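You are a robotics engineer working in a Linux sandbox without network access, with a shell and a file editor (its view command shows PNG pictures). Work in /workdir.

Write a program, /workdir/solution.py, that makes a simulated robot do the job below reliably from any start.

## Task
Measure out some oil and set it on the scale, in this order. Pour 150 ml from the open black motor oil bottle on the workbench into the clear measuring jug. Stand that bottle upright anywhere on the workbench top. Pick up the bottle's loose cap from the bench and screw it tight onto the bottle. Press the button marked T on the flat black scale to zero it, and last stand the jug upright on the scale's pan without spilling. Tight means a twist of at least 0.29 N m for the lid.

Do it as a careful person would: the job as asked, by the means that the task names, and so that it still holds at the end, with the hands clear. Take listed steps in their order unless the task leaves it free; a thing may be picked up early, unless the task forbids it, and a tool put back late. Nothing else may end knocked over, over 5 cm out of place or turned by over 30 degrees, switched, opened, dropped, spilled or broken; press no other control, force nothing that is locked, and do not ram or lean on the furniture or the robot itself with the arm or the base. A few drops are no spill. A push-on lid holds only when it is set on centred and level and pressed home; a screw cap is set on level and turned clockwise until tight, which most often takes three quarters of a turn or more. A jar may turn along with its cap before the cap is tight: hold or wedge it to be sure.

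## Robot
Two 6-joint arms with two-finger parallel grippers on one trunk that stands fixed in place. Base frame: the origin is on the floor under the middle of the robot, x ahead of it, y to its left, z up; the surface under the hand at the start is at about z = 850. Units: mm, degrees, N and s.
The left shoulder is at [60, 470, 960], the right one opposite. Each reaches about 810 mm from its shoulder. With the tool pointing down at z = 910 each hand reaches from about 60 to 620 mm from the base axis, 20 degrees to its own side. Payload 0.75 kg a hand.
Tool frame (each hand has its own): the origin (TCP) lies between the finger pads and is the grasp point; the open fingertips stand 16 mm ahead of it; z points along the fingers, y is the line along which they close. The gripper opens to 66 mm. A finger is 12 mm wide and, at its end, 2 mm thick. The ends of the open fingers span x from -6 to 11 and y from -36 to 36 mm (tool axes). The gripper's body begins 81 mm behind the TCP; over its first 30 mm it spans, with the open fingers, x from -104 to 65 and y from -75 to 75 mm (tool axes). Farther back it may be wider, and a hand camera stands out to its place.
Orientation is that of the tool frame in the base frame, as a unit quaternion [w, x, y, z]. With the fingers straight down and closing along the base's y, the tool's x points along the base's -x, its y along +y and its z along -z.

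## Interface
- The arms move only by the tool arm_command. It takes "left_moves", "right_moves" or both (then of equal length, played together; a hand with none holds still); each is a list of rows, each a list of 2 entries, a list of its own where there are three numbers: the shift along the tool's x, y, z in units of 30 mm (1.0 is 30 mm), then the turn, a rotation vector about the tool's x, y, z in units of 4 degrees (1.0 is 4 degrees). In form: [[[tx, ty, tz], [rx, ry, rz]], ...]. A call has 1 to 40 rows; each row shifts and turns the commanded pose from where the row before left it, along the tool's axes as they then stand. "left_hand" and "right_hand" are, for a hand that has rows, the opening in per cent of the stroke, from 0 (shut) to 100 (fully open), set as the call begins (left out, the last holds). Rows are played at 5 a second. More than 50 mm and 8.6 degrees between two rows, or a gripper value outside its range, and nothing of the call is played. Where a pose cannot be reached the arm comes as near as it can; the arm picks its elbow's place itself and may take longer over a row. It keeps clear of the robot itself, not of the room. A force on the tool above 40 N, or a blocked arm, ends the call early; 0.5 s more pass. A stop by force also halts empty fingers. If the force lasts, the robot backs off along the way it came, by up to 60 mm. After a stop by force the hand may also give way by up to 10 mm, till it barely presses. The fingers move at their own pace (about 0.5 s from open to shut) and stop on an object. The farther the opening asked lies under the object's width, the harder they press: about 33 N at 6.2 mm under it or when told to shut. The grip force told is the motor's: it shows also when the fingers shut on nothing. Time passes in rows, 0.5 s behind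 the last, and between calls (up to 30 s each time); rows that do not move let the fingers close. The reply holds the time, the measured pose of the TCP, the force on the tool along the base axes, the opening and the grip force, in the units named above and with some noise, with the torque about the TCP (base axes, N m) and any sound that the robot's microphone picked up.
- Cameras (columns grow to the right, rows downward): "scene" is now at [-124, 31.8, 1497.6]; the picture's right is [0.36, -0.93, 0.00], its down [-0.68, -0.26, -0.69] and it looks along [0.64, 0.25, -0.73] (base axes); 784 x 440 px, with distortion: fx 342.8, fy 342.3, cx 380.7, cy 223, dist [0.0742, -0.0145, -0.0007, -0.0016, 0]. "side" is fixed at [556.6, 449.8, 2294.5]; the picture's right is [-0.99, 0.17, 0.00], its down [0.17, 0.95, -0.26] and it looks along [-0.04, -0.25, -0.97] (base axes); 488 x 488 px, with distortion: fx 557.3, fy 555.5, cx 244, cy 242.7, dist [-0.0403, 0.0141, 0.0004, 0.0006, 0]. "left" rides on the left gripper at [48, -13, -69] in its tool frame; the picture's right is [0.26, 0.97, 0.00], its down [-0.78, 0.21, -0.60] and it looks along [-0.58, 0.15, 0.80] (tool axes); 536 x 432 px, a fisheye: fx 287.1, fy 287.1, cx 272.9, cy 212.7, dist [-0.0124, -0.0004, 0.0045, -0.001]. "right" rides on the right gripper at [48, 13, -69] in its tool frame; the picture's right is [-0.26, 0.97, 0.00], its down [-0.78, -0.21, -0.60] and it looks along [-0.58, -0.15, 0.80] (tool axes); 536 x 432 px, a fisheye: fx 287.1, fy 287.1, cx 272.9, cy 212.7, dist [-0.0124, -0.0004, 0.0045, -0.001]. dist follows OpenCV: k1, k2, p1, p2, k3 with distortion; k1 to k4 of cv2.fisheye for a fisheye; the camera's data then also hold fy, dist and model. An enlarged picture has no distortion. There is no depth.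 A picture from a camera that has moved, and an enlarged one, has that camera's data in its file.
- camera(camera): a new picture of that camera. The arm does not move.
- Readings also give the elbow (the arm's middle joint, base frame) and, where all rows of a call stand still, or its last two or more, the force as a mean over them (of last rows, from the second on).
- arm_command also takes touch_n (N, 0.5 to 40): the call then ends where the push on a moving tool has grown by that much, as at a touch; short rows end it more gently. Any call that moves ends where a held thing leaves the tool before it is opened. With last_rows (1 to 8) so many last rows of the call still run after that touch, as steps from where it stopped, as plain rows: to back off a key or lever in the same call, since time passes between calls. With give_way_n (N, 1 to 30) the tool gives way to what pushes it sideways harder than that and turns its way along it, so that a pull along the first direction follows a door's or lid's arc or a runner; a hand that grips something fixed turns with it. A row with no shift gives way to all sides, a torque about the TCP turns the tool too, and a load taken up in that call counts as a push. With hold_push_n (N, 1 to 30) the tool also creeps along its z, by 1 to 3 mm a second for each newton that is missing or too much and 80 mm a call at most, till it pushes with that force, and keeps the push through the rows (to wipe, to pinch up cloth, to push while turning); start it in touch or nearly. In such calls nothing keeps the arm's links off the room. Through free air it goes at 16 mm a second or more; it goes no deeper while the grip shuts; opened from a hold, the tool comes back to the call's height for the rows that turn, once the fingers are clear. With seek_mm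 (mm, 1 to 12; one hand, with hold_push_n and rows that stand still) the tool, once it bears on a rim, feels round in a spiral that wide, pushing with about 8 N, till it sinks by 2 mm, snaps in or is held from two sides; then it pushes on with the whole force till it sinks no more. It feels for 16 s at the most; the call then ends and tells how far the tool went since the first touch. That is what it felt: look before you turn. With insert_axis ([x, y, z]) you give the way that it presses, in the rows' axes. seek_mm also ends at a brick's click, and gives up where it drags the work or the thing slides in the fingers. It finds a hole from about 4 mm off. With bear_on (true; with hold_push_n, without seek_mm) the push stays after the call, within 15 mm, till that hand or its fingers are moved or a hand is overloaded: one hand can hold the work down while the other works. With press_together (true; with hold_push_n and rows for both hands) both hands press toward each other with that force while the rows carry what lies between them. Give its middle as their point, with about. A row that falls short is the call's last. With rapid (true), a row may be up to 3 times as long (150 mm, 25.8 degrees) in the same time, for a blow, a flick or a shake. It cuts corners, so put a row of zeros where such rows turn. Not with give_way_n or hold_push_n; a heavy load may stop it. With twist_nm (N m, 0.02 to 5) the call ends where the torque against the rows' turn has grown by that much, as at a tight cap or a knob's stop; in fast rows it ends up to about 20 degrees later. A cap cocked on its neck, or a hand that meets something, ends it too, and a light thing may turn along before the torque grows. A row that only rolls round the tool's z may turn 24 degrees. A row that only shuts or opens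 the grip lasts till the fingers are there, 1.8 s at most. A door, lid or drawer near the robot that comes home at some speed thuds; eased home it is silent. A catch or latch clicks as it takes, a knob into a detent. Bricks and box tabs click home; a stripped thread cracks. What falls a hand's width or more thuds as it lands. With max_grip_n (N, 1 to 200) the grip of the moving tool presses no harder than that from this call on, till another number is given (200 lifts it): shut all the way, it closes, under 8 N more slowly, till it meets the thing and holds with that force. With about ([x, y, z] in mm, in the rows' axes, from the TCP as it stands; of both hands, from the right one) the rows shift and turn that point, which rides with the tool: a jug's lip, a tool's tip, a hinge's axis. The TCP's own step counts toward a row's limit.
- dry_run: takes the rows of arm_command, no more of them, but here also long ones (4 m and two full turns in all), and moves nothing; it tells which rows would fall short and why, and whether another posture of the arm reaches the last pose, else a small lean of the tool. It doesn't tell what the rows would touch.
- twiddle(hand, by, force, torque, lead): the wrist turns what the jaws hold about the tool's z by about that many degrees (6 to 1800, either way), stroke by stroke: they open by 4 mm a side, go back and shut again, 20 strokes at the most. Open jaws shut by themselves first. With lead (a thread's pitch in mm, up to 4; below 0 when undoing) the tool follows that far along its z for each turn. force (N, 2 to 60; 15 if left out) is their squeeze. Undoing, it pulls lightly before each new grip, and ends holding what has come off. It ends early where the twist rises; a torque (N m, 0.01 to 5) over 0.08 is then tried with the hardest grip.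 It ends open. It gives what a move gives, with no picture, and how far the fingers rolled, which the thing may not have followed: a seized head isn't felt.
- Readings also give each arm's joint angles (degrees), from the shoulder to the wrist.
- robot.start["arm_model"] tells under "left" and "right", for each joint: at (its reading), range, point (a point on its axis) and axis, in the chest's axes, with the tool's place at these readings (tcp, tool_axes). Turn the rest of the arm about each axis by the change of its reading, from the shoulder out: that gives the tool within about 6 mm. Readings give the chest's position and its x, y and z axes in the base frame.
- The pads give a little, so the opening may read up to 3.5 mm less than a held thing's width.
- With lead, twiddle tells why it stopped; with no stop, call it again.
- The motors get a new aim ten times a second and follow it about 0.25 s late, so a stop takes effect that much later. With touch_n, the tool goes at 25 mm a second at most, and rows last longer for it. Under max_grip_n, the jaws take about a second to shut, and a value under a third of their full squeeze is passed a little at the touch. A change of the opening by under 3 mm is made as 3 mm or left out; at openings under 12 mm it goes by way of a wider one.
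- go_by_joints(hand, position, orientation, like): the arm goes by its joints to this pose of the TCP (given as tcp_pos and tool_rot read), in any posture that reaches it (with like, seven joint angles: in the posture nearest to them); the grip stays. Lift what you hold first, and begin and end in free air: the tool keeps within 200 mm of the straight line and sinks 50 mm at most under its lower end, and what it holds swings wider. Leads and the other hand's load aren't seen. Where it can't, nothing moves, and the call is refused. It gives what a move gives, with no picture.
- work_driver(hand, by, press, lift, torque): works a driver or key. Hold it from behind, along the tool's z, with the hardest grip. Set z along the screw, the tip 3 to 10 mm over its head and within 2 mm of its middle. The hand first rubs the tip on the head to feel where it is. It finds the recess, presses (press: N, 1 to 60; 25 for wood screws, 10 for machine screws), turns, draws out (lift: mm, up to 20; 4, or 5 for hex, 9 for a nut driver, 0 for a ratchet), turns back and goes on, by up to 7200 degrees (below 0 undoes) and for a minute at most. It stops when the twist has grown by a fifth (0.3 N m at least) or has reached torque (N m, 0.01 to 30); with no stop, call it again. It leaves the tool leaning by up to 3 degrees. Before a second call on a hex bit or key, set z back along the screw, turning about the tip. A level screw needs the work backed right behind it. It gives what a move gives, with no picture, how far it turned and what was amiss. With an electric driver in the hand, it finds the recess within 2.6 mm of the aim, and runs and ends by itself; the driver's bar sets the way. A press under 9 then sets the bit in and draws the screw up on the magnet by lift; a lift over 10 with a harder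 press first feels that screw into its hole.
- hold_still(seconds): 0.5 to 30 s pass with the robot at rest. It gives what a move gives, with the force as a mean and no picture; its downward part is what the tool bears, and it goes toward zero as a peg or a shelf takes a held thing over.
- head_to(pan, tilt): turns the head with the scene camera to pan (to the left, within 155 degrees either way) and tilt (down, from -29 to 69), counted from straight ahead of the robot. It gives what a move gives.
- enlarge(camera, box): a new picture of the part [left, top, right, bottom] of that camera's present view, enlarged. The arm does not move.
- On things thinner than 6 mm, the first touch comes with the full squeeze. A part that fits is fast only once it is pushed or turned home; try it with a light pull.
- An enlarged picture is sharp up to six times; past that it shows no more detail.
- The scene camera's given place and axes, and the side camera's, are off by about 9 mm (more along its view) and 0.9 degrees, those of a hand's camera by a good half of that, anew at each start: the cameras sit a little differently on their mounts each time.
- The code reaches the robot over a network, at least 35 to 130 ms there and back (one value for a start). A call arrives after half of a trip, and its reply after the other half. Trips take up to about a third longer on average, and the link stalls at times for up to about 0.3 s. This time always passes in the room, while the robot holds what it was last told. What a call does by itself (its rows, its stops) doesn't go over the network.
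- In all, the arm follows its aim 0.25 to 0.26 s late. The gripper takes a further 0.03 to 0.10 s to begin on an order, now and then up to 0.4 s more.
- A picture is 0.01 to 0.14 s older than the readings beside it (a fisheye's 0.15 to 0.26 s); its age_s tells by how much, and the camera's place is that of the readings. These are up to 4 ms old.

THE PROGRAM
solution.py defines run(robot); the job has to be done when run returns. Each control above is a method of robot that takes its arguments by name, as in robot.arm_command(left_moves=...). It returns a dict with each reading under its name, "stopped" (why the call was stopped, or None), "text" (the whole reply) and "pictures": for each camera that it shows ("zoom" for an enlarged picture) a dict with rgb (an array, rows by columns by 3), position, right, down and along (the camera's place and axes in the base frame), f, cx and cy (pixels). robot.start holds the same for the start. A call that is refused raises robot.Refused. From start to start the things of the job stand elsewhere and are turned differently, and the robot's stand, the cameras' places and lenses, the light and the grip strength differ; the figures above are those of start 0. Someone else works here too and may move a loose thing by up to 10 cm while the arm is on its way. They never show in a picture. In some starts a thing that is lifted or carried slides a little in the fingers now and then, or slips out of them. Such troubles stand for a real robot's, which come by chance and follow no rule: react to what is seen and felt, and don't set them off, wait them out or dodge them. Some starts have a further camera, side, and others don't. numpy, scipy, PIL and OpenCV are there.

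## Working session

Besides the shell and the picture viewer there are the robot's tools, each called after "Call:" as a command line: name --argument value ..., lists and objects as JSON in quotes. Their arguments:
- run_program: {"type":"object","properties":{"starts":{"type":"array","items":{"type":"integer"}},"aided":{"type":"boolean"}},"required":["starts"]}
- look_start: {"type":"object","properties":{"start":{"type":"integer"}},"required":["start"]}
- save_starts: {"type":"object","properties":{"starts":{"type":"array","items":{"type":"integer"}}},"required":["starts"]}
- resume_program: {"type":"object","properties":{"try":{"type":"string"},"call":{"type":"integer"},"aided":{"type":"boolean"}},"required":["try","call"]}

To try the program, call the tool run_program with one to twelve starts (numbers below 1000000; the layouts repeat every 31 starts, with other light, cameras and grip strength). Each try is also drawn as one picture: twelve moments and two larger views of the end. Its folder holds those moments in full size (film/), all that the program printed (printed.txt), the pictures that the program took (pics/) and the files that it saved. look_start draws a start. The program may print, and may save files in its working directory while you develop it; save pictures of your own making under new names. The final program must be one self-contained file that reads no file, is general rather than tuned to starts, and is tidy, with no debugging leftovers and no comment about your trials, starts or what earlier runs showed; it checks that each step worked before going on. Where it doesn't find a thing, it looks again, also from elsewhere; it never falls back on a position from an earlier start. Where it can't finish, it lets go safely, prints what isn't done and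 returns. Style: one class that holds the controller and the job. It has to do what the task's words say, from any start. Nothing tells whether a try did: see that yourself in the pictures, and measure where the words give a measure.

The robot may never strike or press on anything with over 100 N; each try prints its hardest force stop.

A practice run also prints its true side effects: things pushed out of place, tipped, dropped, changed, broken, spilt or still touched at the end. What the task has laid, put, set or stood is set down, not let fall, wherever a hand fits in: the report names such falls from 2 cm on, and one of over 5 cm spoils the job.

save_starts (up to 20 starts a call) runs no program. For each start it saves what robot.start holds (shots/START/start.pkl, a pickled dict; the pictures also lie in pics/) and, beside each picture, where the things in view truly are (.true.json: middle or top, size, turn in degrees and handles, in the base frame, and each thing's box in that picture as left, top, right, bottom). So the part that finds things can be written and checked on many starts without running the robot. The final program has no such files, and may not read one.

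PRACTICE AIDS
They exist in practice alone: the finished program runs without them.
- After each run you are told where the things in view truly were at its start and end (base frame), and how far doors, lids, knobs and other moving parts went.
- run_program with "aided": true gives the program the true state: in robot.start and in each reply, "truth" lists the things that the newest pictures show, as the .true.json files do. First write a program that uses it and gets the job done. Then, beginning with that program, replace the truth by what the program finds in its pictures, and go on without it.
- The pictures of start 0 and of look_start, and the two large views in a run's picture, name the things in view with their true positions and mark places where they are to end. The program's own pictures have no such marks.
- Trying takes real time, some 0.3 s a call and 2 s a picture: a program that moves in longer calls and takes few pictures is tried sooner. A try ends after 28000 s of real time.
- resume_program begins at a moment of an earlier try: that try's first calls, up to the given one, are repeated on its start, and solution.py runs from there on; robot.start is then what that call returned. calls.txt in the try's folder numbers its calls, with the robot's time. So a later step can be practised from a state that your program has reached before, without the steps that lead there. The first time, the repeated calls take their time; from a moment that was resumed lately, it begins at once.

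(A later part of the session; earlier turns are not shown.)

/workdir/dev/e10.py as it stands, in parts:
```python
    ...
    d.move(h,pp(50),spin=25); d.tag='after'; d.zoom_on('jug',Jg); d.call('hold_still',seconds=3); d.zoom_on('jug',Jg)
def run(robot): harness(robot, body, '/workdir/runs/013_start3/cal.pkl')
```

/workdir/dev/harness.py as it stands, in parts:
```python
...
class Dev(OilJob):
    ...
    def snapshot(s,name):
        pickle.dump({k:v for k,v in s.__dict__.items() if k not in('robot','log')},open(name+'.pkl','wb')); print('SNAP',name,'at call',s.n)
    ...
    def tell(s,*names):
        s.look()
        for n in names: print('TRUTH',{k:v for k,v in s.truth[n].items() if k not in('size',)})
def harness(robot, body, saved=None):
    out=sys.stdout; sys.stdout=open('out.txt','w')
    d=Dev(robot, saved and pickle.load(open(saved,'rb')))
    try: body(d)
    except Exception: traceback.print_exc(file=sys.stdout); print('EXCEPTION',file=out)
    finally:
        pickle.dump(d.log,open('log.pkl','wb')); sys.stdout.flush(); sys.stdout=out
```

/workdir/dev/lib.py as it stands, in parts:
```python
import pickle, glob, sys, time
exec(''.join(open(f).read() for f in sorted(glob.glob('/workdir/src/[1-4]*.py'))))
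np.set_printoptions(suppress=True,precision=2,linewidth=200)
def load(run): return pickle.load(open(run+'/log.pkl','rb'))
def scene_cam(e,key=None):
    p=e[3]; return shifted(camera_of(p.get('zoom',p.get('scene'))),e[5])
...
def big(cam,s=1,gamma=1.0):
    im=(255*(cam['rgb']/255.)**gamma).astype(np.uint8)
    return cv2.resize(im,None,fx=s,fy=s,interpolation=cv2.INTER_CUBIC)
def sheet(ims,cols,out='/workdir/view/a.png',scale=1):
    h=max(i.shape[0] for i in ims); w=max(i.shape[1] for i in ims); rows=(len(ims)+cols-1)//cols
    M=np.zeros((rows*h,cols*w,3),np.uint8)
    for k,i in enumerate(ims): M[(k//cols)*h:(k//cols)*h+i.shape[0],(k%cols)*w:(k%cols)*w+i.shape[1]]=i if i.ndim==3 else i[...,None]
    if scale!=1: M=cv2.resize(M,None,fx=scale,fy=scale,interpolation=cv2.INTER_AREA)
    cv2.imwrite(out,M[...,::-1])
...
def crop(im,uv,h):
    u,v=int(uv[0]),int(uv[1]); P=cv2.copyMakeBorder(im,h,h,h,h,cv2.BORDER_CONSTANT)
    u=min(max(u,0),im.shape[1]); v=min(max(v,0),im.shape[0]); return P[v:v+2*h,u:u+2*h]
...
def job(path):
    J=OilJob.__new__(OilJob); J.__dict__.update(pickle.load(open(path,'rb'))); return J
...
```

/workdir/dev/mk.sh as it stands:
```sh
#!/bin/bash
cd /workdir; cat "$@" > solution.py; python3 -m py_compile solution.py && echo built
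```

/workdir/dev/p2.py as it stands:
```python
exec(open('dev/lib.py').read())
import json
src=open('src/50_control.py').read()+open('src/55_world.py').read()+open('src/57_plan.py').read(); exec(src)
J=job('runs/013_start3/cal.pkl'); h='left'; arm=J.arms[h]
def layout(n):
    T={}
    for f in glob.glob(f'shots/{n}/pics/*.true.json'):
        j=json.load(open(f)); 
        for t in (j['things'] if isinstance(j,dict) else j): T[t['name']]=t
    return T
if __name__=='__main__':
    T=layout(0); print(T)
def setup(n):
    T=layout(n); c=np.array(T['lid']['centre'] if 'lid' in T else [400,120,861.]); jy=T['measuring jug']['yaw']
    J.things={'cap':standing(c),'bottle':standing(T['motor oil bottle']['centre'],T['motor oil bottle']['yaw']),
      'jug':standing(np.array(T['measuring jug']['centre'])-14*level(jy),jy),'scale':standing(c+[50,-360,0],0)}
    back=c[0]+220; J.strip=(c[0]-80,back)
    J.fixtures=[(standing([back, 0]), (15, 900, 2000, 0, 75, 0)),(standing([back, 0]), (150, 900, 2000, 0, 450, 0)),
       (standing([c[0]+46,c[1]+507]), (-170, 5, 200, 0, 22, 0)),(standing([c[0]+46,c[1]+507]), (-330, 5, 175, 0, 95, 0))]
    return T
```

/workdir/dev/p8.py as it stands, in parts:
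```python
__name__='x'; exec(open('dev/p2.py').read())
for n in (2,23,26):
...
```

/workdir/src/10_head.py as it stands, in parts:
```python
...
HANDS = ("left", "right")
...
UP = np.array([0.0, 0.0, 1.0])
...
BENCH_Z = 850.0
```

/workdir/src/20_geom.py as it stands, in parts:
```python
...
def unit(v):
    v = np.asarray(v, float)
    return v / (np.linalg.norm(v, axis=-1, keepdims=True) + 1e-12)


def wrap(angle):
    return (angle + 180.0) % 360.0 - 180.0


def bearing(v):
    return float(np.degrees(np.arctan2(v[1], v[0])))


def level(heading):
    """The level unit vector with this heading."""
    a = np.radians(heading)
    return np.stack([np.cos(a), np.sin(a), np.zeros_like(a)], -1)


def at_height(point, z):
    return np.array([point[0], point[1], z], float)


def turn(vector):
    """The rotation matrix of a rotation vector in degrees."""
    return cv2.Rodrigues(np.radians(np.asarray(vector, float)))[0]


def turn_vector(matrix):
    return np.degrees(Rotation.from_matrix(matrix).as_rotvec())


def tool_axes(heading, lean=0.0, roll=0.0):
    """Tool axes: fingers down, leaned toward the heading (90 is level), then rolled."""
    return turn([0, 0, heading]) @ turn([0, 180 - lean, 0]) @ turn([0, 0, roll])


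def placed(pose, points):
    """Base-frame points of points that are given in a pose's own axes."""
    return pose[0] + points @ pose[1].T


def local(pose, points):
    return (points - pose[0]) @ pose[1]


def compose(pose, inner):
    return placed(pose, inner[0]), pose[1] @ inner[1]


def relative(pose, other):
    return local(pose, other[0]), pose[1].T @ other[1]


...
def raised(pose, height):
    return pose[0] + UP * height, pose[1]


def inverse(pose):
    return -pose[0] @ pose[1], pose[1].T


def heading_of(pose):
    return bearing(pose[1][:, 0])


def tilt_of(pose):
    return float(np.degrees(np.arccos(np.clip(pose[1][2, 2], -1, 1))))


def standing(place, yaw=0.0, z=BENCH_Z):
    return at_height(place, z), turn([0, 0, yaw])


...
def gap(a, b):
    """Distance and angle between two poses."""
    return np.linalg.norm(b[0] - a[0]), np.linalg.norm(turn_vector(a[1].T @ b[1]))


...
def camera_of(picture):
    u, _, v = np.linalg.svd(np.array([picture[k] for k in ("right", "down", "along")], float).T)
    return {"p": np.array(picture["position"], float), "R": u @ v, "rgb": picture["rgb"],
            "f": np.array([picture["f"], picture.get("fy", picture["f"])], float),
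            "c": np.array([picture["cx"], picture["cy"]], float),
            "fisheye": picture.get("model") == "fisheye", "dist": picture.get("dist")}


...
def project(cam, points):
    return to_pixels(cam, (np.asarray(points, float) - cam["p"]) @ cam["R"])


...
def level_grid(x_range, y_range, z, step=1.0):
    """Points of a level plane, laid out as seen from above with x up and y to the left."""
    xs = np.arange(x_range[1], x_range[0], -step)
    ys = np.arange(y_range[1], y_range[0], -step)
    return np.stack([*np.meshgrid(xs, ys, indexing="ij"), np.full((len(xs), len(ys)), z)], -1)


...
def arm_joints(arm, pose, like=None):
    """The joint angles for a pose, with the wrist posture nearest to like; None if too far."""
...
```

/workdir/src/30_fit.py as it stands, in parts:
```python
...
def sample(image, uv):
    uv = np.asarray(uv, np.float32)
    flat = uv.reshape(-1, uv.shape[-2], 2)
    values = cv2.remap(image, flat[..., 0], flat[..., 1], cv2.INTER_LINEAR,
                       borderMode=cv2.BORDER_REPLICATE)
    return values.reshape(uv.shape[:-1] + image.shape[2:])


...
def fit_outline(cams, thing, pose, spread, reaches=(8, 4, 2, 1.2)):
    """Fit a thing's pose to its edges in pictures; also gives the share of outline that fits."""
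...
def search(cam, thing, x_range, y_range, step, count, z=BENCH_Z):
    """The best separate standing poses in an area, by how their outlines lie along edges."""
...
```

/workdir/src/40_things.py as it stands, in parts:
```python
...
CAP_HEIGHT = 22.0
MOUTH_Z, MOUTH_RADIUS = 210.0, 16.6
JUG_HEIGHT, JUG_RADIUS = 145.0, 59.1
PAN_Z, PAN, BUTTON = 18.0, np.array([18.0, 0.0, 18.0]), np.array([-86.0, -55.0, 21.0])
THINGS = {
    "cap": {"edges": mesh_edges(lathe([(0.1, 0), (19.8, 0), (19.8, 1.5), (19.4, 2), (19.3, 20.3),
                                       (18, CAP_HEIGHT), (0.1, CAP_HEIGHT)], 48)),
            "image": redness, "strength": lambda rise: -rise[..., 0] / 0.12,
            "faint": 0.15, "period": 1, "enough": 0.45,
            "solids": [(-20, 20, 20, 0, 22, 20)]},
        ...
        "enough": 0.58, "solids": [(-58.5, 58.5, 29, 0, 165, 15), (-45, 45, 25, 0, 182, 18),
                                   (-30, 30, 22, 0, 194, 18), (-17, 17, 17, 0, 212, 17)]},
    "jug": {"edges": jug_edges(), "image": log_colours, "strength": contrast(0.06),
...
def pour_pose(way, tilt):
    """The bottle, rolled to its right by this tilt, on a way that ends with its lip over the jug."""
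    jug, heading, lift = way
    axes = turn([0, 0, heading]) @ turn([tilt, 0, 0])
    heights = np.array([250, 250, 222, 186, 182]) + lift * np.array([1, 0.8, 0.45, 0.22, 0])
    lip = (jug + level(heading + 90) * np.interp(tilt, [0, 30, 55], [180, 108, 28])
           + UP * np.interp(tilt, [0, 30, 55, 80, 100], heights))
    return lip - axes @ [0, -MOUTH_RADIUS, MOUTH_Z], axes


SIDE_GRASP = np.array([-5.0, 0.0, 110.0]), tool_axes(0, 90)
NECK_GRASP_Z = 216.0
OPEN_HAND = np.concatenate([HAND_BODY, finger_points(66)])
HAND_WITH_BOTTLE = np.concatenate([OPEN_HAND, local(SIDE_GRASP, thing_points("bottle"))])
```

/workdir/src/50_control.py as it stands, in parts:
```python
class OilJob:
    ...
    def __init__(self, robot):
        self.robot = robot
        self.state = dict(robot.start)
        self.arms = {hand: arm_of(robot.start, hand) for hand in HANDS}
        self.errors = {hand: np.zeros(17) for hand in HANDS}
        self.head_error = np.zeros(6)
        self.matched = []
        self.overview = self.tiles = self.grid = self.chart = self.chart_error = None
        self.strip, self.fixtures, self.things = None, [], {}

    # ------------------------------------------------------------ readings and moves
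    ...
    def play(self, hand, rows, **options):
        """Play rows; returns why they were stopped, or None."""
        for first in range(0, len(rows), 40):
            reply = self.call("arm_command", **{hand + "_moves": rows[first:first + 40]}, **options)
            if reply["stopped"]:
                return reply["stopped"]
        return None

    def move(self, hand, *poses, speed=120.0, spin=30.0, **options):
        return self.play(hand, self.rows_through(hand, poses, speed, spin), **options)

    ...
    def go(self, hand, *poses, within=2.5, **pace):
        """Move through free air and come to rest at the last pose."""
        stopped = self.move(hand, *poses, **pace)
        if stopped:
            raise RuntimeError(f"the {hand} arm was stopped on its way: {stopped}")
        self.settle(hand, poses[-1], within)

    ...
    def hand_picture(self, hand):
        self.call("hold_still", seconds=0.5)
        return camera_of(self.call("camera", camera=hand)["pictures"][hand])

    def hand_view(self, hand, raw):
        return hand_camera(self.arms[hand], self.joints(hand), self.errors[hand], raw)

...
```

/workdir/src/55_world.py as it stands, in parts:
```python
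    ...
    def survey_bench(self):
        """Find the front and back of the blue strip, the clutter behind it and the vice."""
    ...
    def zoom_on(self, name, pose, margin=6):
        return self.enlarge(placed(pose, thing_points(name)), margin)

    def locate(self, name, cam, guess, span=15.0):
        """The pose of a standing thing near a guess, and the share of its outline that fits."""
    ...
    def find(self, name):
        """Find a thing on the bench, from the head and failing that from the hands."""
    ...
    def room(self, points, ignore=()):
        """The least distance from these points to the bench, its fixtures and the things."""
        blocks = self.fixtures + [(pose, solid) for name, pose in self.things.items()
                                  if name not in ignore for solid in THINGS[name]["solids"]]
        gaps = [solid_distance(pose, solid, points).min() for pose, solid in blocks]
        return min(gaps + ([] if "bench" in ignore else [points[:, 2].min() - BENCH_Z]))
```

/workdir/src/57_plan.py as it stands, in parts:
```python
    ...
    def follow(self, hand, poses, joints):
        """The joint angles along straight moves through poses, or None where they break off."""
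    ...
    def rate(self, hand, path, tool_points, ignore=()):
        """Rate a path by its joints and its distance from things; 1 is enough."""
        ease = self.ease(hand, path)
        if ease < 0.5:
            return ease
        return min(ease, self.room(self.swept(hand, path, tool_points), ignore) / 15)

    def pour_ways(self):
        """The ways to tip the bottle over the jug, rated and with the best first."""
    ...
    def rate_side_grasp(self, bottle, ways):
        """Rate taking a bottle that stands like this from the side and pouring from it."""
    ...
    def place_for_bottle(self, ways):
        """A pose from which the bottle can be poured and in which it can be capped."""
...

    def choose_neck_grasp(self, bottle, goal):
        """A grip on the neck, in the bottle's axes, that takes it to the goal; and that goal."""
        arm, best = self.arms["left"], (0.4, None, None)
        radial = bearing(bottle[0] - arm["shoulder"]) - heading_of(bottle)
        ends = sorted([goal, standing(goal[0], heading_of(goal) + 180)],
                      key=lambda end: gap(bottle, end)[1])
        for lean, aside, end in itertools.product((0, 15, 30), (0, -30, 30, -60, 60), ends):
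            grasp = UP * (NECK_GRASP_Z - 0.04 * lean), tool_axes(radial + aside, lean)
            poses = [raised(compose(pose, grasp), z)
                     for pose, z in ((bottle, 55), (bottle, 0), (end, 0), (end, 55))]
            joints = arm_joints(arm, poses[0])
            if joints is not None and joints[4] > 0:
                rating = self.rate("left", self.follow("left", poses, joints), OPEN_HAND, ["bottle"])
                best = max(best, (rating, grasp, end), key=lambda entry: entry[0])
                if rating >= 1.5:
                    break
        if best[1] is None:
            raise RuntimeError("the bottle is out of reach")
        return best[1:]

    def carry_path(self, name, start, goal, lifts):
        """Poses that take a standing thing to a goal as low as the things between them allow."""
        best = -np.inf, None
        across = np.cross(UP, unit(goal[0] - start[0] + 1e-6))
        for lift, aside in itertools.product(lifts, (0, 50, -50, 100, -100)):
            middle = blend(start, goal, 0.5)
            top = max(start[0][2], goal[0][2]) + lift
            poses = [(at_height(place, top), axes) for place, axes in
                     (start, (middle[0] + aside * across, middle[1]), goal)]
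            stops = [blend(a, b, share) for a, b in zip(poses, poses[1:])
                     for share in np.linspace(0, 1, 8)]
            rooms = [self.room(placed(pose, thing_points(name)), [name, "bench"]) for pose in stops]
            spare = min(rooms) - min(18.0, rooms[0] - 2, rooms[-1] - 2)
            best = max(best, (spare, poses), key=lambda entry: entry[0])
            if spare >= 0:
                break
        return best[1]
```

View /workdir/view/a.png

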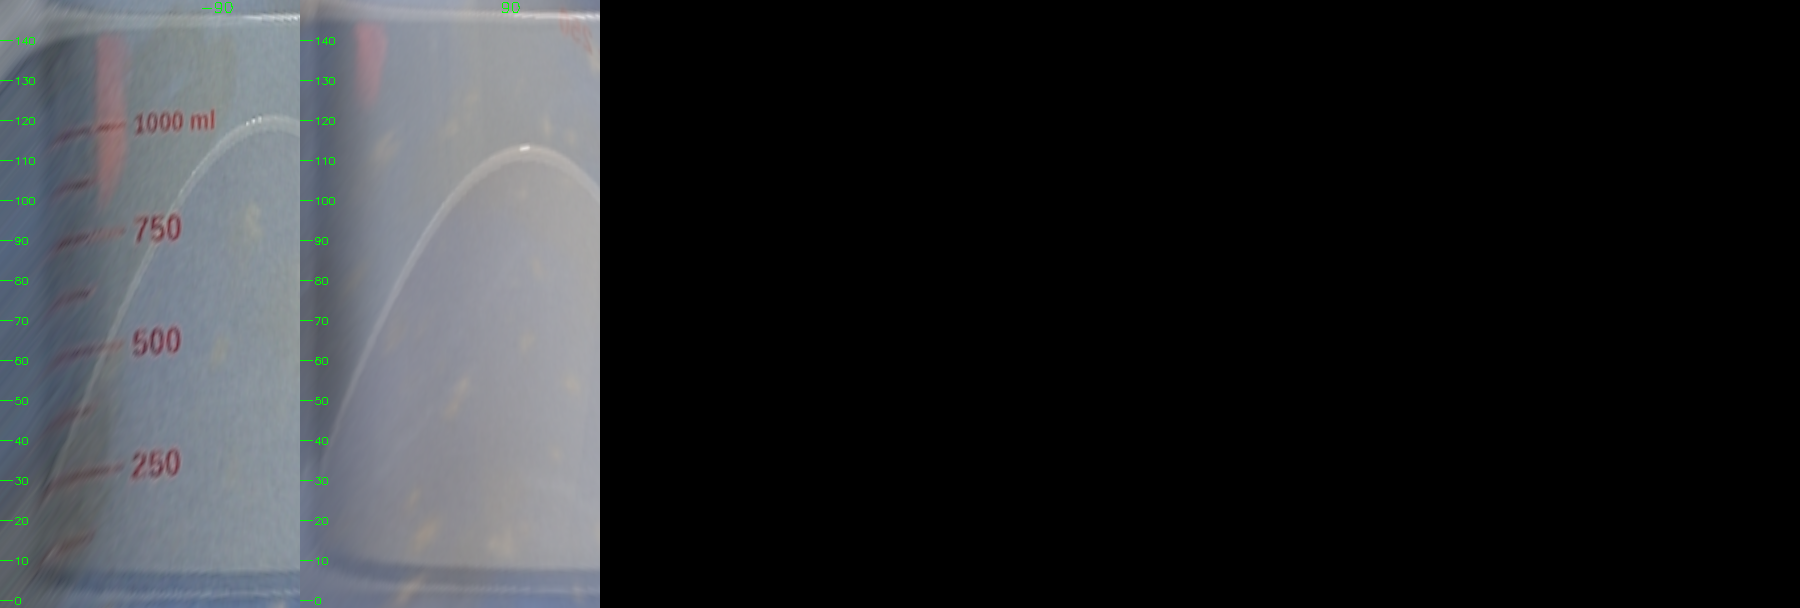

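```bash
cd /workdir && cat > src/45_oil.py <<'E'


# ---------------------------------------------------------------- the oil in the jug

JUG_FLOOR, JUG_BORE, JUG_FLARE = 4.5, 47.1, 0.0718


def yellowness(cam, points):
    colour = np.log(sample(cam["rgb"].astype(np.float32), project(cam, points)) + 8.0)
    return (colour[..., 0] + colour[..., 1]) / 2 - colour[..., 2]


def jug_volume(height):
    """The ml that the jug holds up to this height over its foot."""
    top, bottom = JUG_BORE + JUG_FLARE * height, JUG_BORE + JUG_FLARE * JUG_FLOOR
    return np.pi * (top ** 3 - bottom ** 3) / (3000 * JUG_FLARE)


def oil_volume(cam, empty, jug):
    """The ml in the jug, by how far up its far wall it is yellower than in the empty picture."""
    floor = jug + UP * JUG_FLOOR + (level(np.arange(0, 360, 6))
                                    * 42 * np.sqrt(np.linspace(0.02, 1, 20))[:, None, None])
    wet = np.mean(yellowness(cam, floor) - yellowness(empty, floor) > 0.12)
    if wet < 0.75:
        return 20.0 * wet
    heights = np.arange(0, 60, 0.1)[:, None, None]
    wall = (jug + UP * heights + (JUG_BORE + JUG_FLARE * heights)
            * level(bearing(jug - cam["p"]) + np.arange(-50, 50)))
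    tint = yellowness(cam, wall) - yellowness(empty, wall)
    profile = np.sort(tint, axis=1)[:, 20:80].mean(1)
    below, above = (np.convolve(profile, kernel, "valid") for kernel in
                    (np.r_[np.zeros(20), np.ones(20)], np.r_[np.ones(20), np.zeros(20)]))
    return max(float(jug_volume(0.1 * (np.argmax(below - 1.3 * above) + 19.5))), 20.0 * wet)
E
sed -i 's/src\/\[1-4\]\*.py/src\/[1-4]*.py/' dev/lib.py; cat > dev/v13.py <<'E'
exec(open('dev/lib.py').read())
J=job('runs/017_start3/tilted.pkl'); jug=J.things['jug']
L=[e for e in load('runs/018_start3') if e[1].startswith(('pour','after'))]
ref=scene_cam(L[0]); last=None
for e in L:
    t=time.time(); v=oil_volume(scene_cam(e),ref,jug[0]); T=e[2]['time_s']
    print(e[1],T,round(v,1),round((v-last[1])/max(T-last[0],.1),1) if last else '',round(time.time()-t,3)); last=T,v
E
python3 dev/v13.py
```

```text
pour 86.5 207.2 0.0  0.008
pour 86.5 209.0 0.0 0.0 0.003
pour 88.6 211.7 0.0 0.0 0.002
pour 88.8 213.6 2.0 1.1 0.002
pour 88.7 215.3 3.6 0.9 0.002
pour 88.8 217.2 4.6 0.5 0.002
pour 90.4 219.8 6.2 0.6 0.002
pour 90.4 221.6 12.6 3.5 0.002
pour 90.4 223.4 14.4 1.0 0.002
pour 90.5 225.2 14.4 0.0 0.002
pour 90.5 227.1 14.7 0.1 0.002
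pour 90.5 228.8 14.8 0.1 0.002
pour 93.0 231.7 14.6 -0.1 0.002
pour 93.3 233.6 14.3 -0.1 0.002
pour 93.3 235.3 14.6 0.1 0.002
pour 93.4 237.1 14.2 -0.2 0.002
pour 93.4 239.1 14.2 -0.0 0.002
pour 93.5 240.9 14.3 0.1 0.003
pour 93.5 242.8 14.1 -0.1 0.003
pour 93.5 244.6 14.1 -0.0 0.003
after 248.0 14.0 -0.0 0.002
after 251.8 13.4 -0.2 0.002
after 251.8 13.4 -0.7 0.002
```

```bash
cd /workdir && sed -i 's/if wet < 0.75:/if wet < 0.4:/' src/45_oil.py && python3 dev/v13.py | awk '{print $2,$3,$4,$5}' | paste - - -
```

```text
86.5 207.2 0.0 0.042	86.5 209.0 0.0 0.0	88.6 211.7 0.0 0.0
88.8 213.6 2.0 1.1	88.7 215.3 3.6 0.9	88.8 217.2 4.6 0.5
90.4 219.8 6.2 0.6	90.4 221.6 30.9 13.7	90.4 223.4 41.0 5.6
90.5 225.2 48.2 4.0	90.5 227.1 53.2 2.7	90.5 228.8 59.7 3.8
93.0 231.7 71.4 4.0	93.3 233.6 106.6 18.5	93.3 235.3 127.3 12.2
93.4 237.1 145.3 10.0	93.4 239.1 159.5 7.1	93.5 240.9 167.1 4.2
93.5 242.8 176.9 5.2	93.5 244.6 180.7 2.1	248.0 189.9 2.7 0.015
251.8 199.0 2.4 0.015	251.8 197.5 -15.3 0.015	
```

```bash
cd /workdir && cat > dev/v14.py <<'E'
exec(open('dev/lib.py').read())
L=load('runs/016_start3'); ims=[]
for e in L[-5:]:
    p=e[3]; k=list(p)[0]
    if k=='zoom':
        cam=scene_cam(e); t=np.array(e[4]['motor oil bottle']['centre']); uv=project(cam,t+UP*95); ims.append(cv2.resize(crop(big(cam,1,0.55),uv,72),None,fx=3,fy=3,interpolation=cv2.INTER_CUBIC))
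    else: ims.append(big(camera_of(p[k]),1,0.6))
sheet(ims,3)
E
python3 dev/v14.py
```

```text
(no output)
```

View /workdir/view/a.png

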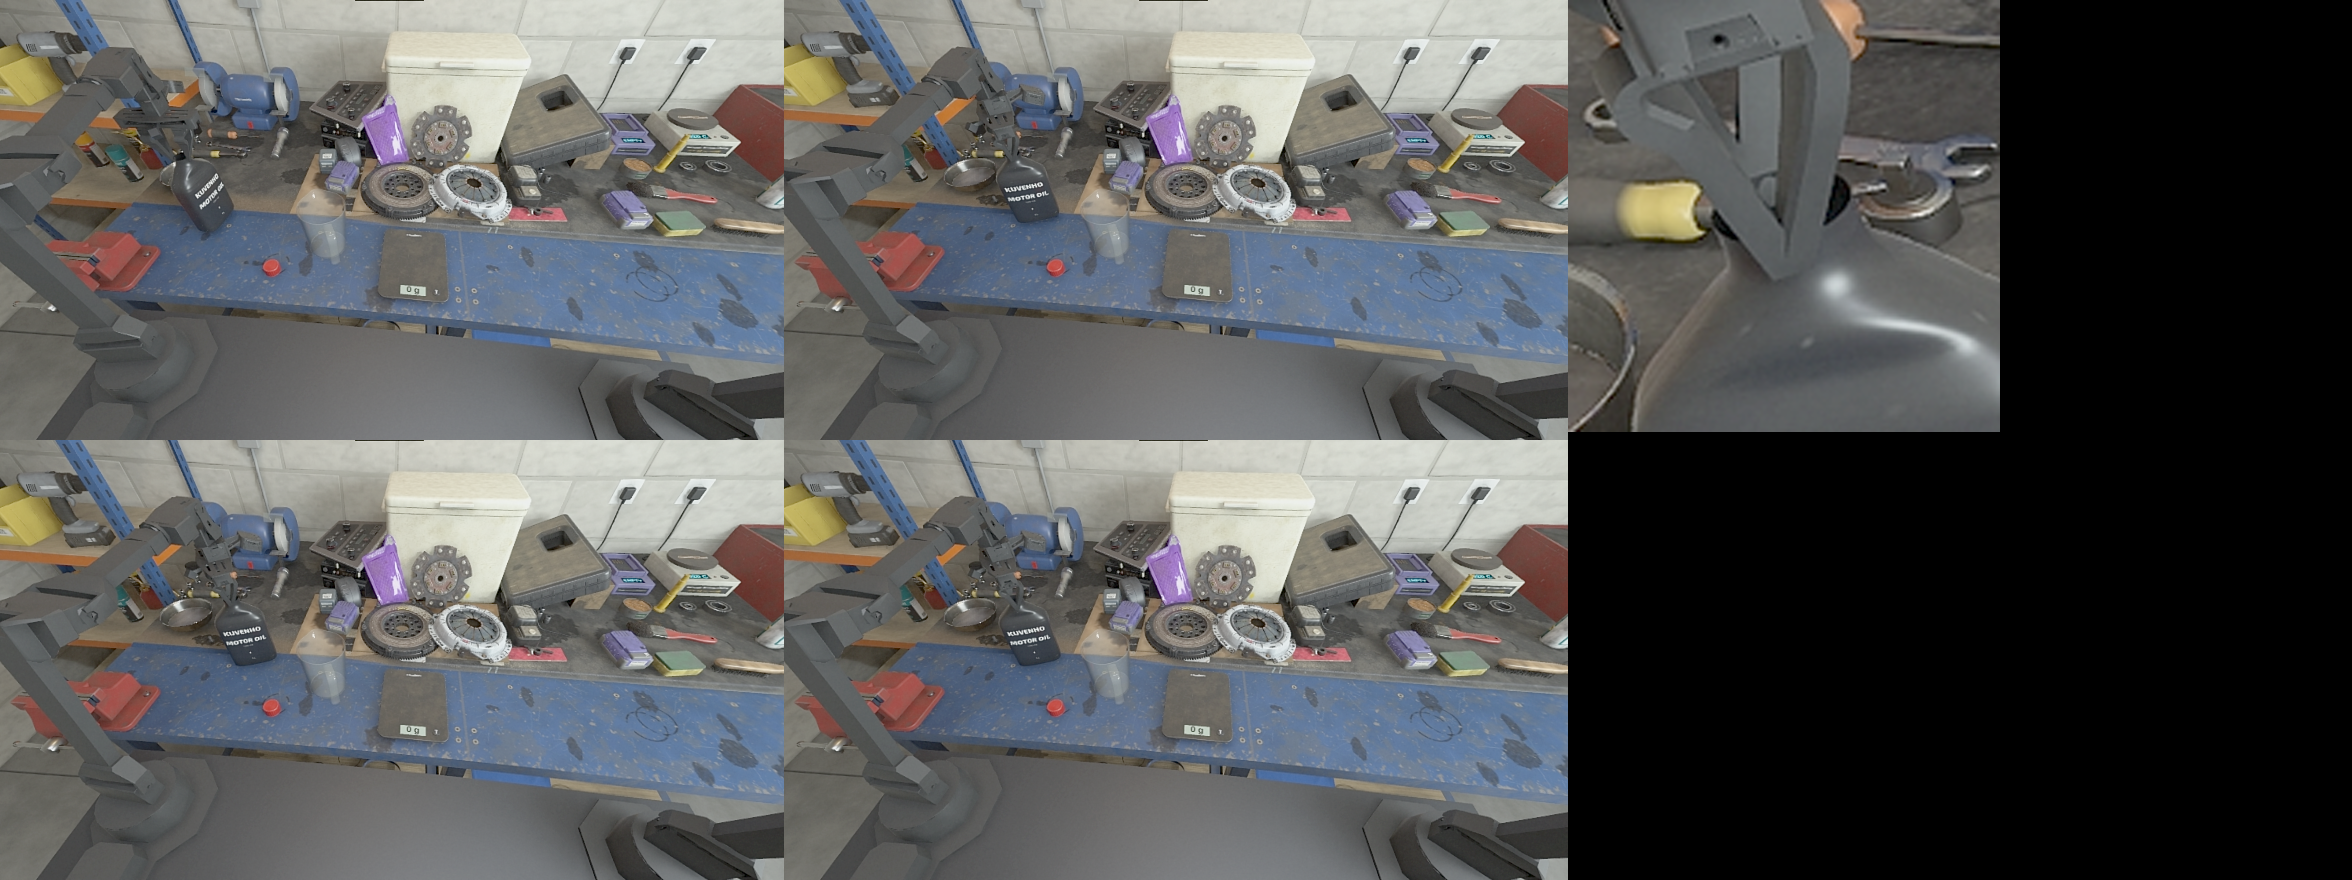

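```bash
cd /workdir && python3 - <<'E'
p='src/40_things.py'; s=open(p).read()
s=s.replace("MOUTH_Z, MOUTH_RADIUS = 210.0, 16.6","MOUTH_Z, MOUTH_RADIUS = 223.0, 16.6")
s=s.replace("(-17, 17, 17, 0, 212, 17)]","(-20, 20, 20, 0, 230, 20)]")
s=s.replace("heights = np.array([250, 250, 222, 186, 182])","heights = np.array([263, 261, 229, 188, 180])").replace("[180, 108, 28]","[180, 102, 24]")
s=s.replace("NECK_GRASP_Z = 216.0\n","SAFE_Z = BENCH_Z + 295\n")
s+='''

def neck_grasps(radial):
    """Grips on the bottle's neck, for an arm that comes along this heading in the bottle's axes."""
    return [(UP * (216 - 0.04 * lean), tool_axes(radial + aside, lean))
            for lean in (0, 15, 30, 45) for aside in (0, -30, 30, -60, 60)]


def cap_grasps(radial, leans=(0,)):
    return [(UP * (18 + 0.03 * lean), tool_axes(radial + aside, lean))
            for lean in leans for aside in (0, 30, -30, 60, -60, 90, -90, 120, -120, 150, -150)]


def rim_grasps(radial):
    """Pinches on the jug's wall, well away from its handle and its spout."""
    grasps = []
    for lean, aside, side in itertools.product((0, 20, 35, 50, 62),
                                               (0, 25, -25, 50, -50, 90, -90), (1, -1)):
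        around = radial + aside + 90 * side
        if 32 < abs(wrap(around)) < 135:
            depth = 12 + 0.1 * lean
            axes = turn(4 * level(around + 90)) @ tool_axes(radial + aside, lean)
            grasps.append((level(around) * (JUG_RADIUS - 0.8 - 0.07 * depth)
                           + UP * (JUG_HEIGHT - depth), axes))
    return grasps
'''
open(p,'w').write(s)

p='src/57_plan.py'; s=open(p).read()
a=s.index('    def choose_neck_grasp'); b=s.index('    def carry_path')
s=s[:a]+'''    def radial(self, hand, pose):
        """The heading from a shoulder to a standing thing, in that thing's axes."""
        return bearing(pose[0] - self.arms[hand]["shoulder"]) - heading_of(pose)

    def way_down(self, hand, pose, ignore=(), tool_points=OPEN_HAND):
        """The best way down to a pose from above all things: rating, top pose and end joints."""
        arm, best = self.arms[hand], (-9.0, None, None)
        inward = unit(at_height(arm["shoulder"] - pose[0], 0))
        for back in (0, 40, 80, 120, 170):
            top = at_height(pose[0] + back * inward, max(SAFE_Z, pose[0][2])), pose[1]
            joints = arm_joints(arm, top)
            path = None if joints is None else self.follow(hand, [pose], joints)
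            rating = self.rate(hand, path, tool_points, ignore)
            if rating > best[0] + 0.1:
                best = rating, top, path[-1]
            if rating >= 1.2:
                break
        return best

    def choose_grasp(self, name, options, clear):
        """The first good one, or else the best, of options made of a hand, a grasp and a goal."""
        start, best = self.things[name], (0.45, None)
        for hand, grasp, goal in options:
            stops = [(start, 0)] + ([] if goal is None else [(start, 35), (goal, 20), (goal, 0)])
            poses = [raised(compose(pose, grasp), z) for pose, z in stops + [(stops[-1][0], clear)]]
            over = raised(poses[0], clear)
            joints = arm_joints(self.arms[hand], over)
            if joints is None:
                continue
            rating = self.rate(hand, self.follow(hand, poses, joints), OPEN_HAND,
                               [name, "bench", "scale"])
            if rating > best[0]:
                rating = min(rating, self.way_down(hand, over, [name])[0])
                best = max(best, (rating, (hand, grasp, goal)), key=lambda entry: entry[0])
            if best[0] >= 1.2:
                break
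        return best[1]

'''+s[b:]
open(p,'w').write(s)

p='src/50_control.py'; s=open(p).read()
s=s.replace("self.strip, self.fixtures, self.things = None, [], {}","self.strip, self.fixtures, self.things = None, [], {}\n        self.held = {}")
open(p,'w').write(s)
E
rm src/60_bottle.py; cat > src/60_handling.py <<'E'

    # ------------------------------------------------------------ taking and setting down

    def come_down(self, hand, pose, ignore=()):
        """Swing over a pose, high above the things, and go down to it."""
        rating, top, _ = self.way_down(hand, pose, ignore)
        if rating < 0.3:
            raise RuntimeError(f"the {hand} hand has no free way down")
        self.swing(hand, top)
        self.go(hand, pose, within=3.0)

    def rise(self, hand, clear=50.0):
        """Go straight up out of the work, and on to a height above all things."""
        pose = self.pose(hand)
        if pose[0][2] > SAFE_Z - 30:
            return
        while clear > 5 and arm_joints(self.arms[hand], raised(pose, clear + 10)) is None:
            clear -= 10
        pose = raised(pose, min(clear, SAFE_Z - pose[0][2]))
        self.move(hand, pose, speed=60.0)
        top = self.way_down(hand, pose)[1]
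        if top is not None:
            self.move(hand, top)

    def descend(self, hand, goal, heights):
        """Come down on a pose in corrected stretches, minding what may be in the way."""
        for height in heights:
            for _ in range(2):
                if not self.move(hand, raised(goal, height), speed=40.0, touch_n=14.0):
                    break
            else:
                raise RuntimeError(f"something is in the {hand} hand's way")

    def look_again(self, name):
        """Refit a thing from the head; None if it is no longer where it was."""
        known = self.things[name]
        pose, share = self.locate(name, self.zoom_on(name, known, 12), known)
        there = share >= 0.85 * THINGS[name]["enough"] and np.linalg.norm(pose[0] - known[0]) < 9
        return pose if there else None

    def look_down_at(self, name, hand):
        """Refit a thing from the hand that is over it, or else from the head."""
        cam, known = self.hand_view(hand, self.hand_picture(hand)), self.things[name]
        x, y, z = known[0]
        guesses = search(cam, THINGS[name], (x - 50, x + 50), (y - 50, y + 50), 4.0, 1, z)
        pose, share = max((self.locate(name, cam, guess, 6.0) for guess in guesses + [known]),
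                          key=lambda fit: fit[1])
        if share < 0.75 * THINGS[name]["enough"] or np.linalg.norm(pose[0] - known[0]) > 9:
            pose = self.look_again(name)
        if pose is not None and name == "bottle" and gap(pose, known)[1] > 90:
            pose = standing(pose[0], heading_of(pose) + 180, z)
        if pose is None or gap(pose, known)[1] > 12:
            raise RuntimeError(f"the {name} is no longer where it was")
        self.things[name] = pose
        return pose

    def close_on(self, name, hand, width):
        """Shut the fingers on a standing thing that is this wide between them."""
        if abs(self.grip(hand, 0, 6) - width) > (5.0 if width > 10 else 4.0):
            raise RuntimeError(f"the fingers did not close on the {name} as they should")
        if width < 10 and self.state[hand + "_opening"] < 0.3:
            raise RuntimeError(f"the fingers missed the {name}")
        self.held[hand] = name, relative(self.pose(hand), self.things[name])

    def take(self, name, hand, grasp, opening, width, clear):
        """Grip a standing thing from above, after a look at it from close by."""
        self.grip(hand, opening, 1)
        self.come_down(hand, raised(compose(self.things[name], grasp), clear), [name])
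        at = compose(self.look_down_at(name, hand), grasp)
        self.go(hand, raised(at, clear - 18), speed=50.0, within=1.5)
        self.descend(hand, at, np.linspace(clear - 18, 0, 4)[1:])
        self.close_on(name, hand, width)

    def held_pose(self, hand):
        return compose(self.pose(hand), self.held[hand][1])

    def holding_at(self, hand, pose):
        """The tool's pose that gives the held thing this pose."""
        return compose(pose, inverse(self.held[hand][1]))

    def check_held(self, hand):
        """See from the head how the held thing lies in the fingers now."""
        name, pose = self.held[hand][0], self.held_pose(hand)
        thing, cam = THINGS[name], self.zoom_on(name, pose, 12)
        grip = local(pose, self.pose(hand)[0])
        guesses = [raised(pose, -drop) for drop in (0, 6, 12)]
        for angle in (-7, 7):
            swivel = turn(angle * self.held[hand][1][1][0 if name == "jug" else 1])
            guesses.append(compose(pose, (grip - swivel @ grip, swivel)))
        fits = [fit_outline([cam], thing, guess, [4, 4, 4, 3, 3, 3], (6, 4, 2, 1.2))
                for guess in guesses]
        pose, share = max(fits, key=lambda fit: fit[1])
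        if share < 0.7 * thing["enough"]:
            raise RuntimeError(f"the {name} is not seen in the hand")
        self.held[hand] = name, relative(self.pose(hand), pose)

    def set_down(self, hand, goal):
        """Lower the held thing, which hangs just over its goal, till it stands, and let go."""
        name = self.held[hand][0]
        for _ in range(4):
            if name != "cap":
                self.check_held(hand)
            if self.held_pose(hand)[0][2] < goal[0][2] + 2.0:
                break
            self.move(hand, self.holding_at(hand, raised(goal, 7)), speed=25.0)
            self.move(hand, self.holding_at(hand, raised(goal, -2.5)), speed=12.0, touch_n=8.0)
        else:
            raise RuntimeError(f"the {name} could not be set down")
        self.things[name] = standing(self.held_pose(hand)[0], heading_of(goal), goal[0][2])
        self.let_go(hand)

    def let_go(self, hand):
        opening = self.state[hand + "_opening"]
        self.grip(hand, 30 if opening < 10 else 66)
        self.held.pop(hand, None)

    def carry(self, hand, goal, lifts):
        """Lift the held thing, take it upright to its goal and set it down there."""
        name = self.held[hand][0]
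        poses = self.carry_path(name, self.things[name], goal, lifts)
        self.go(hand, self.holding_at(hand, poses[0]), speed=40.0, within=4.0)
        if name != "cap":
            self.check_held(hand)
        self.go(hand, *[self.holding_at(hand, pose) for pose in poses], speed=70.0, spin=20.0,
                within=4.0)
        self.set_down(hand, goal)

    def shift_bottle(self, goal):
        """Take the bottle by its neck and stand it at the goal, one way round or the other."""
        bottle = self.things["bottle"]
        goals = sorted([goal, standing(goal[0], heading_of(goal) + 180)],
                       key=lambda end: gap(bottle, end)[1])
        choice = self.choose_grasp("bottle", itertools.product(
            ["left"], neck_grasps(self.radial("left", bottle)), goals), 50)
        if choice is None:
            raise RuntimeError("the bottle is out of reach")
        hand, grasp, goal = choice
        self.take("bottle", hand, grasp, 66, 2 * MOUTH_RADIUS, 50)
        self.carry(hand, goal, (20, 42, 110, 170))
        self.rise(hand)

    def jug_options(self, place):
        """Hands, pinches and goals for taking the jug to a place, turning it with the arm."""
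        jug, options = self.things["jug"], []
        for hand in HANDS:
            swing = self.radial(hand, (place, jug[1])) - self.radial(hand, jug)
            goal = standing(place, heading_of(jug) + swing, place[2])
            options += [(hand, grasp, goal) for grasp in rim_grasps(self.radial(hand, jug))]
        return sorted(options, key=lambda option: round(option[1][1][2, 2], 1))
E
cat > dev/p9.py <<'E'
__name__='x'; exec(open('dev/p2.py').read().replace("+open('src/57_plan.py').read()","+open('src/57_plan.py').read()+open('src/60_handling.py').read()"))
for n in range(31):
    setup(n); t0=time.time(); W=J.pour_ways(); P=J.place_for_bottle(W); B=J.things['bottle']
    c0=J.choose_grasp('bottle',itertools.product(['left'],neck_grasps(J.radial('left',B)),sorted([P,standing(P[0],heading_of(P)+180)],key=lambda e:gap(B,e)[1])),50)
    J.things['bottle']=P
    c=J.choose_grasp('cap',itertools.product(['left'],cap_grasps(J.radial('left',J.things['cap'])),[None]),55)
    j=J.choose_grasp('jug',J.jug_options(placed(J.things['scale'],PAN)),55)
    print(n,round(J.rate_side_grasp(P,W),1),c0 and round(180-tilt_of(c0[1])),'cap',c and round(wrap(heading_of(c[1])+180-J.radial('left',J.things['cap']))),'jug',j and (j[0][0],round(180-tilt_of(j[1]))),round(time.time()-t0,1))
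E
timeout 550 python3 -u dev/p9.py | paste - - -
```

```text
0 1.4 0 cap 0 jug ('l', 35) 1.4	1 1.4 0 cap 60 jug ('l', 20) 1.8	2 1.1 0 cap 150 jug ('l', 35) 1.8
3 1.0 0 cap -120 jug ('l', 35) 6.2	4 1.3 0 cap None jug ('l', 35) 1.5	5 1.4 0 cap 120 jug ('l', 35) 1.8
6 1.3 0 cap 0 jug ('l', 35) 1.6	7 1.1 0 cap 0 jug ('l', 35) 1.4	8 1.3 0 cap -90 jug ('r', 35) 1.7
9 1.4 0 cap 0 jug ('l', 35) 1.7	10 1.4 0 cap 0 jug ('l', 35) 1.5	11 1.4 0 cap 120 jug ('l', 35) 1.6
12 1.4 0 cap -90 jug ('l', 50) 2.0	13 1.1 0 cap 150 jug ('l', 20) 3.7	14 1.1 0 cap 150 jug ('l', 35) 1.9
15 1.3 0 cap None jug ('l', 35) 1.5	16 1.5 0 cap 60 jug ('l', 20) 2.1	17 1.4 0 cap 0 jug ('r', 4) 1.5
18 1.4 0 cap -90 jug ('r', 20) 1.7	19 1.4 0 cap 0 jug ('r', 4) 1.4	20 1.1 0 cap 0 jug ('r', 4) 1.4
21 1.3 0 cap 90 jug ('l', 20) 1.8	22 1.4 0 cap 0 jug ('r', 20) 1.5	23 1.1 0 cap 30 jug ('r', 20) 1.6
24 1.4 0 cap 120 jug ('r', 20) 1.7	25 1.0 0 cap None jug ('l', 20) 3.4	26 1.2 0 cap 30 jug ('r', 35) 1.4
27 1.1 0 cap None jug ('l', 35) 1.4	28 1.4 0 cap 150 jug ('r', 4) 1.7	29 1.4 0 cap None jug ('l', 35) 1.5
30 1.1 0 cap 0 jug ('r', 20) 1.5		
```

```bash
cd /workdir && cat > dev/p8.py <<'E'
exec(open('dev/p9.py').read().split('for n in range')[0])
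for n in (4,15,25,27,29):
    setup(n); W=J.pour_ways(); J.things['bottle']=J.place_for_bottle(W); C=J.things['cap']; r=J.radial('left',C)
    print(n,C[0][:2],(J.things['jug'][0]-C[0])[:2].round(),heading_of(J.things['jug']),(J.things['bottle'][0]-C[0])[:2].round(),round(r))
    for lean in (0,15,30):
      o=[]
      for a in range(-180,180,20):
        G=compose(C,(UP*18,tool_axes(r+a,lean))); P=np.concatenate([placed(raised(G,z),OPEN_HAND) for z in (0,30,60)])
        o.append(f"{J.room(P,['cap','bench']):.0f}")
      print('   ',lean,*o)
E
python3 dev/p8.py
```

```text
4 [350. 270.] [110. -79.] -76.0 [133.  79.] -35
    0 8 4 8 1 -2 -3 2 1 -30 -30 -30 -8 -12 -13 -3 2 8 5
    15 -13 -17 -13 -14 -9 1 6 3 -3 -3 -3 -3 11 1 -3 -14 -9 -17
    30 -29 -33 -25 -20 -17 -12 0 14 24 26 24 26 24 9 -3 -20 -23 -33
15 [350. 270.] [  30. -117.] -23.0 [133.  79.] -35
    0 -5 -13 -17 -18 -12 -15 -30 -30 -30 -5 -13 -17 -18 -13 -6 -10 -5 -11
    15 -18 -29 -17 -13 1 -5 -7 -7 -7 -3 -0 -14 -18 -29 -19 -32 -27 -32
    30 -38 -31 -17 -20 -17 -12 0 14 15 17 9 -5 -18 -33 -36 -47 -43 -45
25 [300. 320.] [  27. -117.] 169.0 [141. -28.] -32
    0 -2 -17 -17 -19 -10 -15 -30 -30 -30 -0 -26 -27 -19 -9 -9 -9 -6 -12
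    15 -22 -27 -17 -11 -5 -7 -7 -7 -7 1 -3 -16 -20 -29 -21 -32 -28 -31
    30 -43 -27 -27 -12 -11 4 16 17 15 17 6 -8 -20 -38 -33 -49 -44 -43
27 [350. 270.] [ -30. -129.] -70.0 [133.  79.] -35
    0 -6 -9 -7 6 -16 -30 -30 -21 -5 -6 -9 -7 -12 -13 5 -1 1 -5
    15 -13 -4 3 6 -5 -5 -3 -3 7 -6 -9 -11 -16 -14 -18 -17 -16 -14
    30 -13 -2 -3 -20 -17 -12 0 14 18 7 -10 -15 -30 -30 -34 -33 -34 -31
29 [350. 270.] [  42. -127.] -48.00000000000001 [133.  79.] -35
    0 3 -12 -11 -9 -2 -4 -30 -30 -30 -3 -12 -11 -12 -13 -5 -0 -2 -3
    15 -12 -16 -11 -2 11 -4 -7 -7 -5 -0 0 -10 -15 -15 -14 -19 -16 -19
    30 -23 -24 -6 -20 -17 -12 0 14 17 24 11 -2 -15 -17 -28 -35 -31 -35
```

```bash
cd /workdir && python3 - <<'E'
p='src/40_things.py'; s=open(p).read()
s=s.replace('''    return [(UP * (18 + 0.03 * lean), tool_axes(radial + aside, lean))
            for lean in leans for aside in (0, 30, -30, 60, -60, 90, -90, 120, -120, 150, -150)]
''','''    return [(UP * (2 + level(lean) @ [16, 11, 0]), tool_axes(radial + aside, lean))
            for lean in leans for aside in sorted(range(-160, 161, 20), key=abs)]
''')
open(p,'w').write(s)
p='src/57_plan.py'; s=open(p).read()
s=s.replace("start, best = self.things[name], (0.45, None)","start, best = self.things[name], (0.6, None)")
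s+='''
    def free_spots(self, name, radius):
        """Places on the blue strip with this much room round them, the nearest to a thing first."""
        spots = level_grid((self.strip[0] + 35, self.strip[1] - 40), (-400, 650), BENCH_Z, 30.0)
        spots = [spot for spot in spots.reshape(-1, 3)
                 if self.room(spot + UP * np.c_[[15, 80, 140]], [name, "bench"]) > radius]
        return sorted(spots, key=lambda spot: np.linalg.norm(spot - self.things[name][0]))
'''
open(p,'w').write(s)
p='src/60_handling.py'; s=open(p).read()
s+='''
    def cap_options(self):
        """Hands, leaning grips and goals for taking the cap to where it can be had from above."""
        cap, shoulder = self.things["cap"], self.arms["left"]["shoulder"]
        goals = [standing(spot) for spot in self.free_spots("cap", 50)
                 if 260 < np.linalg.norm((spot - shoulder)[:2]) < 500]
        roomy = (goal for goal in goals if any(
            self.room(placed(compose(goal, grasp), OPEN_HAND), ["cap", "bench"]) > 25
            for grasp in cap_grasps(self.radial("left", goal))))
        for goal in itertools.islice(roomy, 8):
            for hand in HANDS:
                for grasp in cap_grasps(self.radial(hand, cap), (30, 45))[:24]:
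                    yield hand, grasp, goal
'''
open(p,'w').write(s)
E
cat > dev/p8.py <<'E'
exec(open('dev/p9.py').read().split('for n in range')[0])
for n in range(31):
    setup(n); W=J.pour_ways(); J.things['bottle']=J.place_for_bottle(W); C=J.things['cap']; t0=time.time()
    c=J.choose_grasp('cap',itertools.product(['left'],cap_grasps(J.radial('left',C)),[None]),55)
    if c: continue
    c=J.choose_grasp('cap',J.cap_options(),55)
    print(n,C[0][:2],c and (c[0],round(180-tilt_of(c[1])),c[2][0][:2]),round(time.time()-t0,1))
    if c: J.things['cap']=C=c[2]; print('    ',J.choose_grasp('cap',itertools.product(['left'],cap_grasps(J.radial('left',C)),[None]),55) is not None)
E
timeout 500 python3 -u dev/p8.py
```

```text
4 [350. 270.] ('left', 30, array([320., 260.])) 0.6
     True
6 [350. 270.] ('left', 30, array([320., 290.])) 0.6
     True
13 [300. 320.] ('left', 30, array([300., 350.])) 0.6
     True
15 [350. 270.] ('left', 30, array([320., 320.])) 0.7
     True
25 [300. 320.] ('left', 30, array([330., 410.])) 0.9
     True
27 [350. 270.] ('left', 30, array([320., 320.])) 0.9
     True
29 [350. 270.] ('left', 30, array([320., 290.])) 1.0
     True
```

```bash
cd /workdir && cat > dev/e12.py <<'E'
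def body(d):
    d.strip,d.fixtures,d.things,d.held=None,[],{},{}
    d.survey_bench()
    for k in('bottle','jug','cap','scale'): print(k,d.find(k)[0],heading_of(d.things[k]))
    h='left'; W=d.pour_ways(); P=d.place_for_bottle(W); print('PLACE',P[0],heading_of(P))
    d.shift_bottle(P); d.tell('motor oil bottle')
    hand,grasp,_=d.choose_grasp('cap',itertools.product(['left'],cap_grasps(d.radial('left',d.things['cap'])),[None]),55)
    d.take('cap',h,grasp,62,38,55); d.rise(h); print('INHAND',d.held[h][1][0],turn_vector(d.held[h][1][1]@turn([0,180,0])))
    B=d.things['bottle']; A=tool_axes(bearing(B[0]-d.arms[h]['shoulder']),0,-160)
    d.come_down(h,(B[0]+UP*275,A),['bottle']); d.tag='over'
    cam=d.hand_view(h,d.hand_picture(h)); p,s=fit_outline([cam],THINGS['cap'],d.held_pose(h),[3,3,3,2,2,0],(4,2,1.2)); print('CAPFIT',local(d.pose(h),p[0]),tilt_of(p),s)
    d.tell('lid'); print(d.held_pose(h)[0])
    print(B[0]); B=d.look_down_at('bottle',h); print(B[0],heading_of(B))
    d.snapshot('over')
    for z in (235,229,226,223,220,217,214,211,208,205,202):
        G=(B[0]+UP*(z+d.held[h][1][0][2]),A)
        if z>226: d.go(h,G,speed=30,within=0.8)
        else: d.move(h,G,speed=20)
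        print('CAPZ',z,(d.held_pose(h)[0]-B[0]))
        if d.pose(h)[0][2]-G[0][2]>3.5: break
    d.tag='seated'; d.hand_picture(h); d.zoom_on('cap',d.held_pose(h),12); d.tell('lid','motor oil bottle'); d.snapshot('seated')
    for i in range(8):
        r=d.play(h,[[[0,0,0],[0,0,2]]]*5,hold_push_n=10,twist_nm=0.5); d.tell('lid','motor oil bottle')
        if r: break
def run(robot): harness(robot, body, '/workdir/runs/013_start3/cal.pkl')
E
dev/mk.sh src/*.py dev/harness.py dev/e12.py
```

```text
built
```

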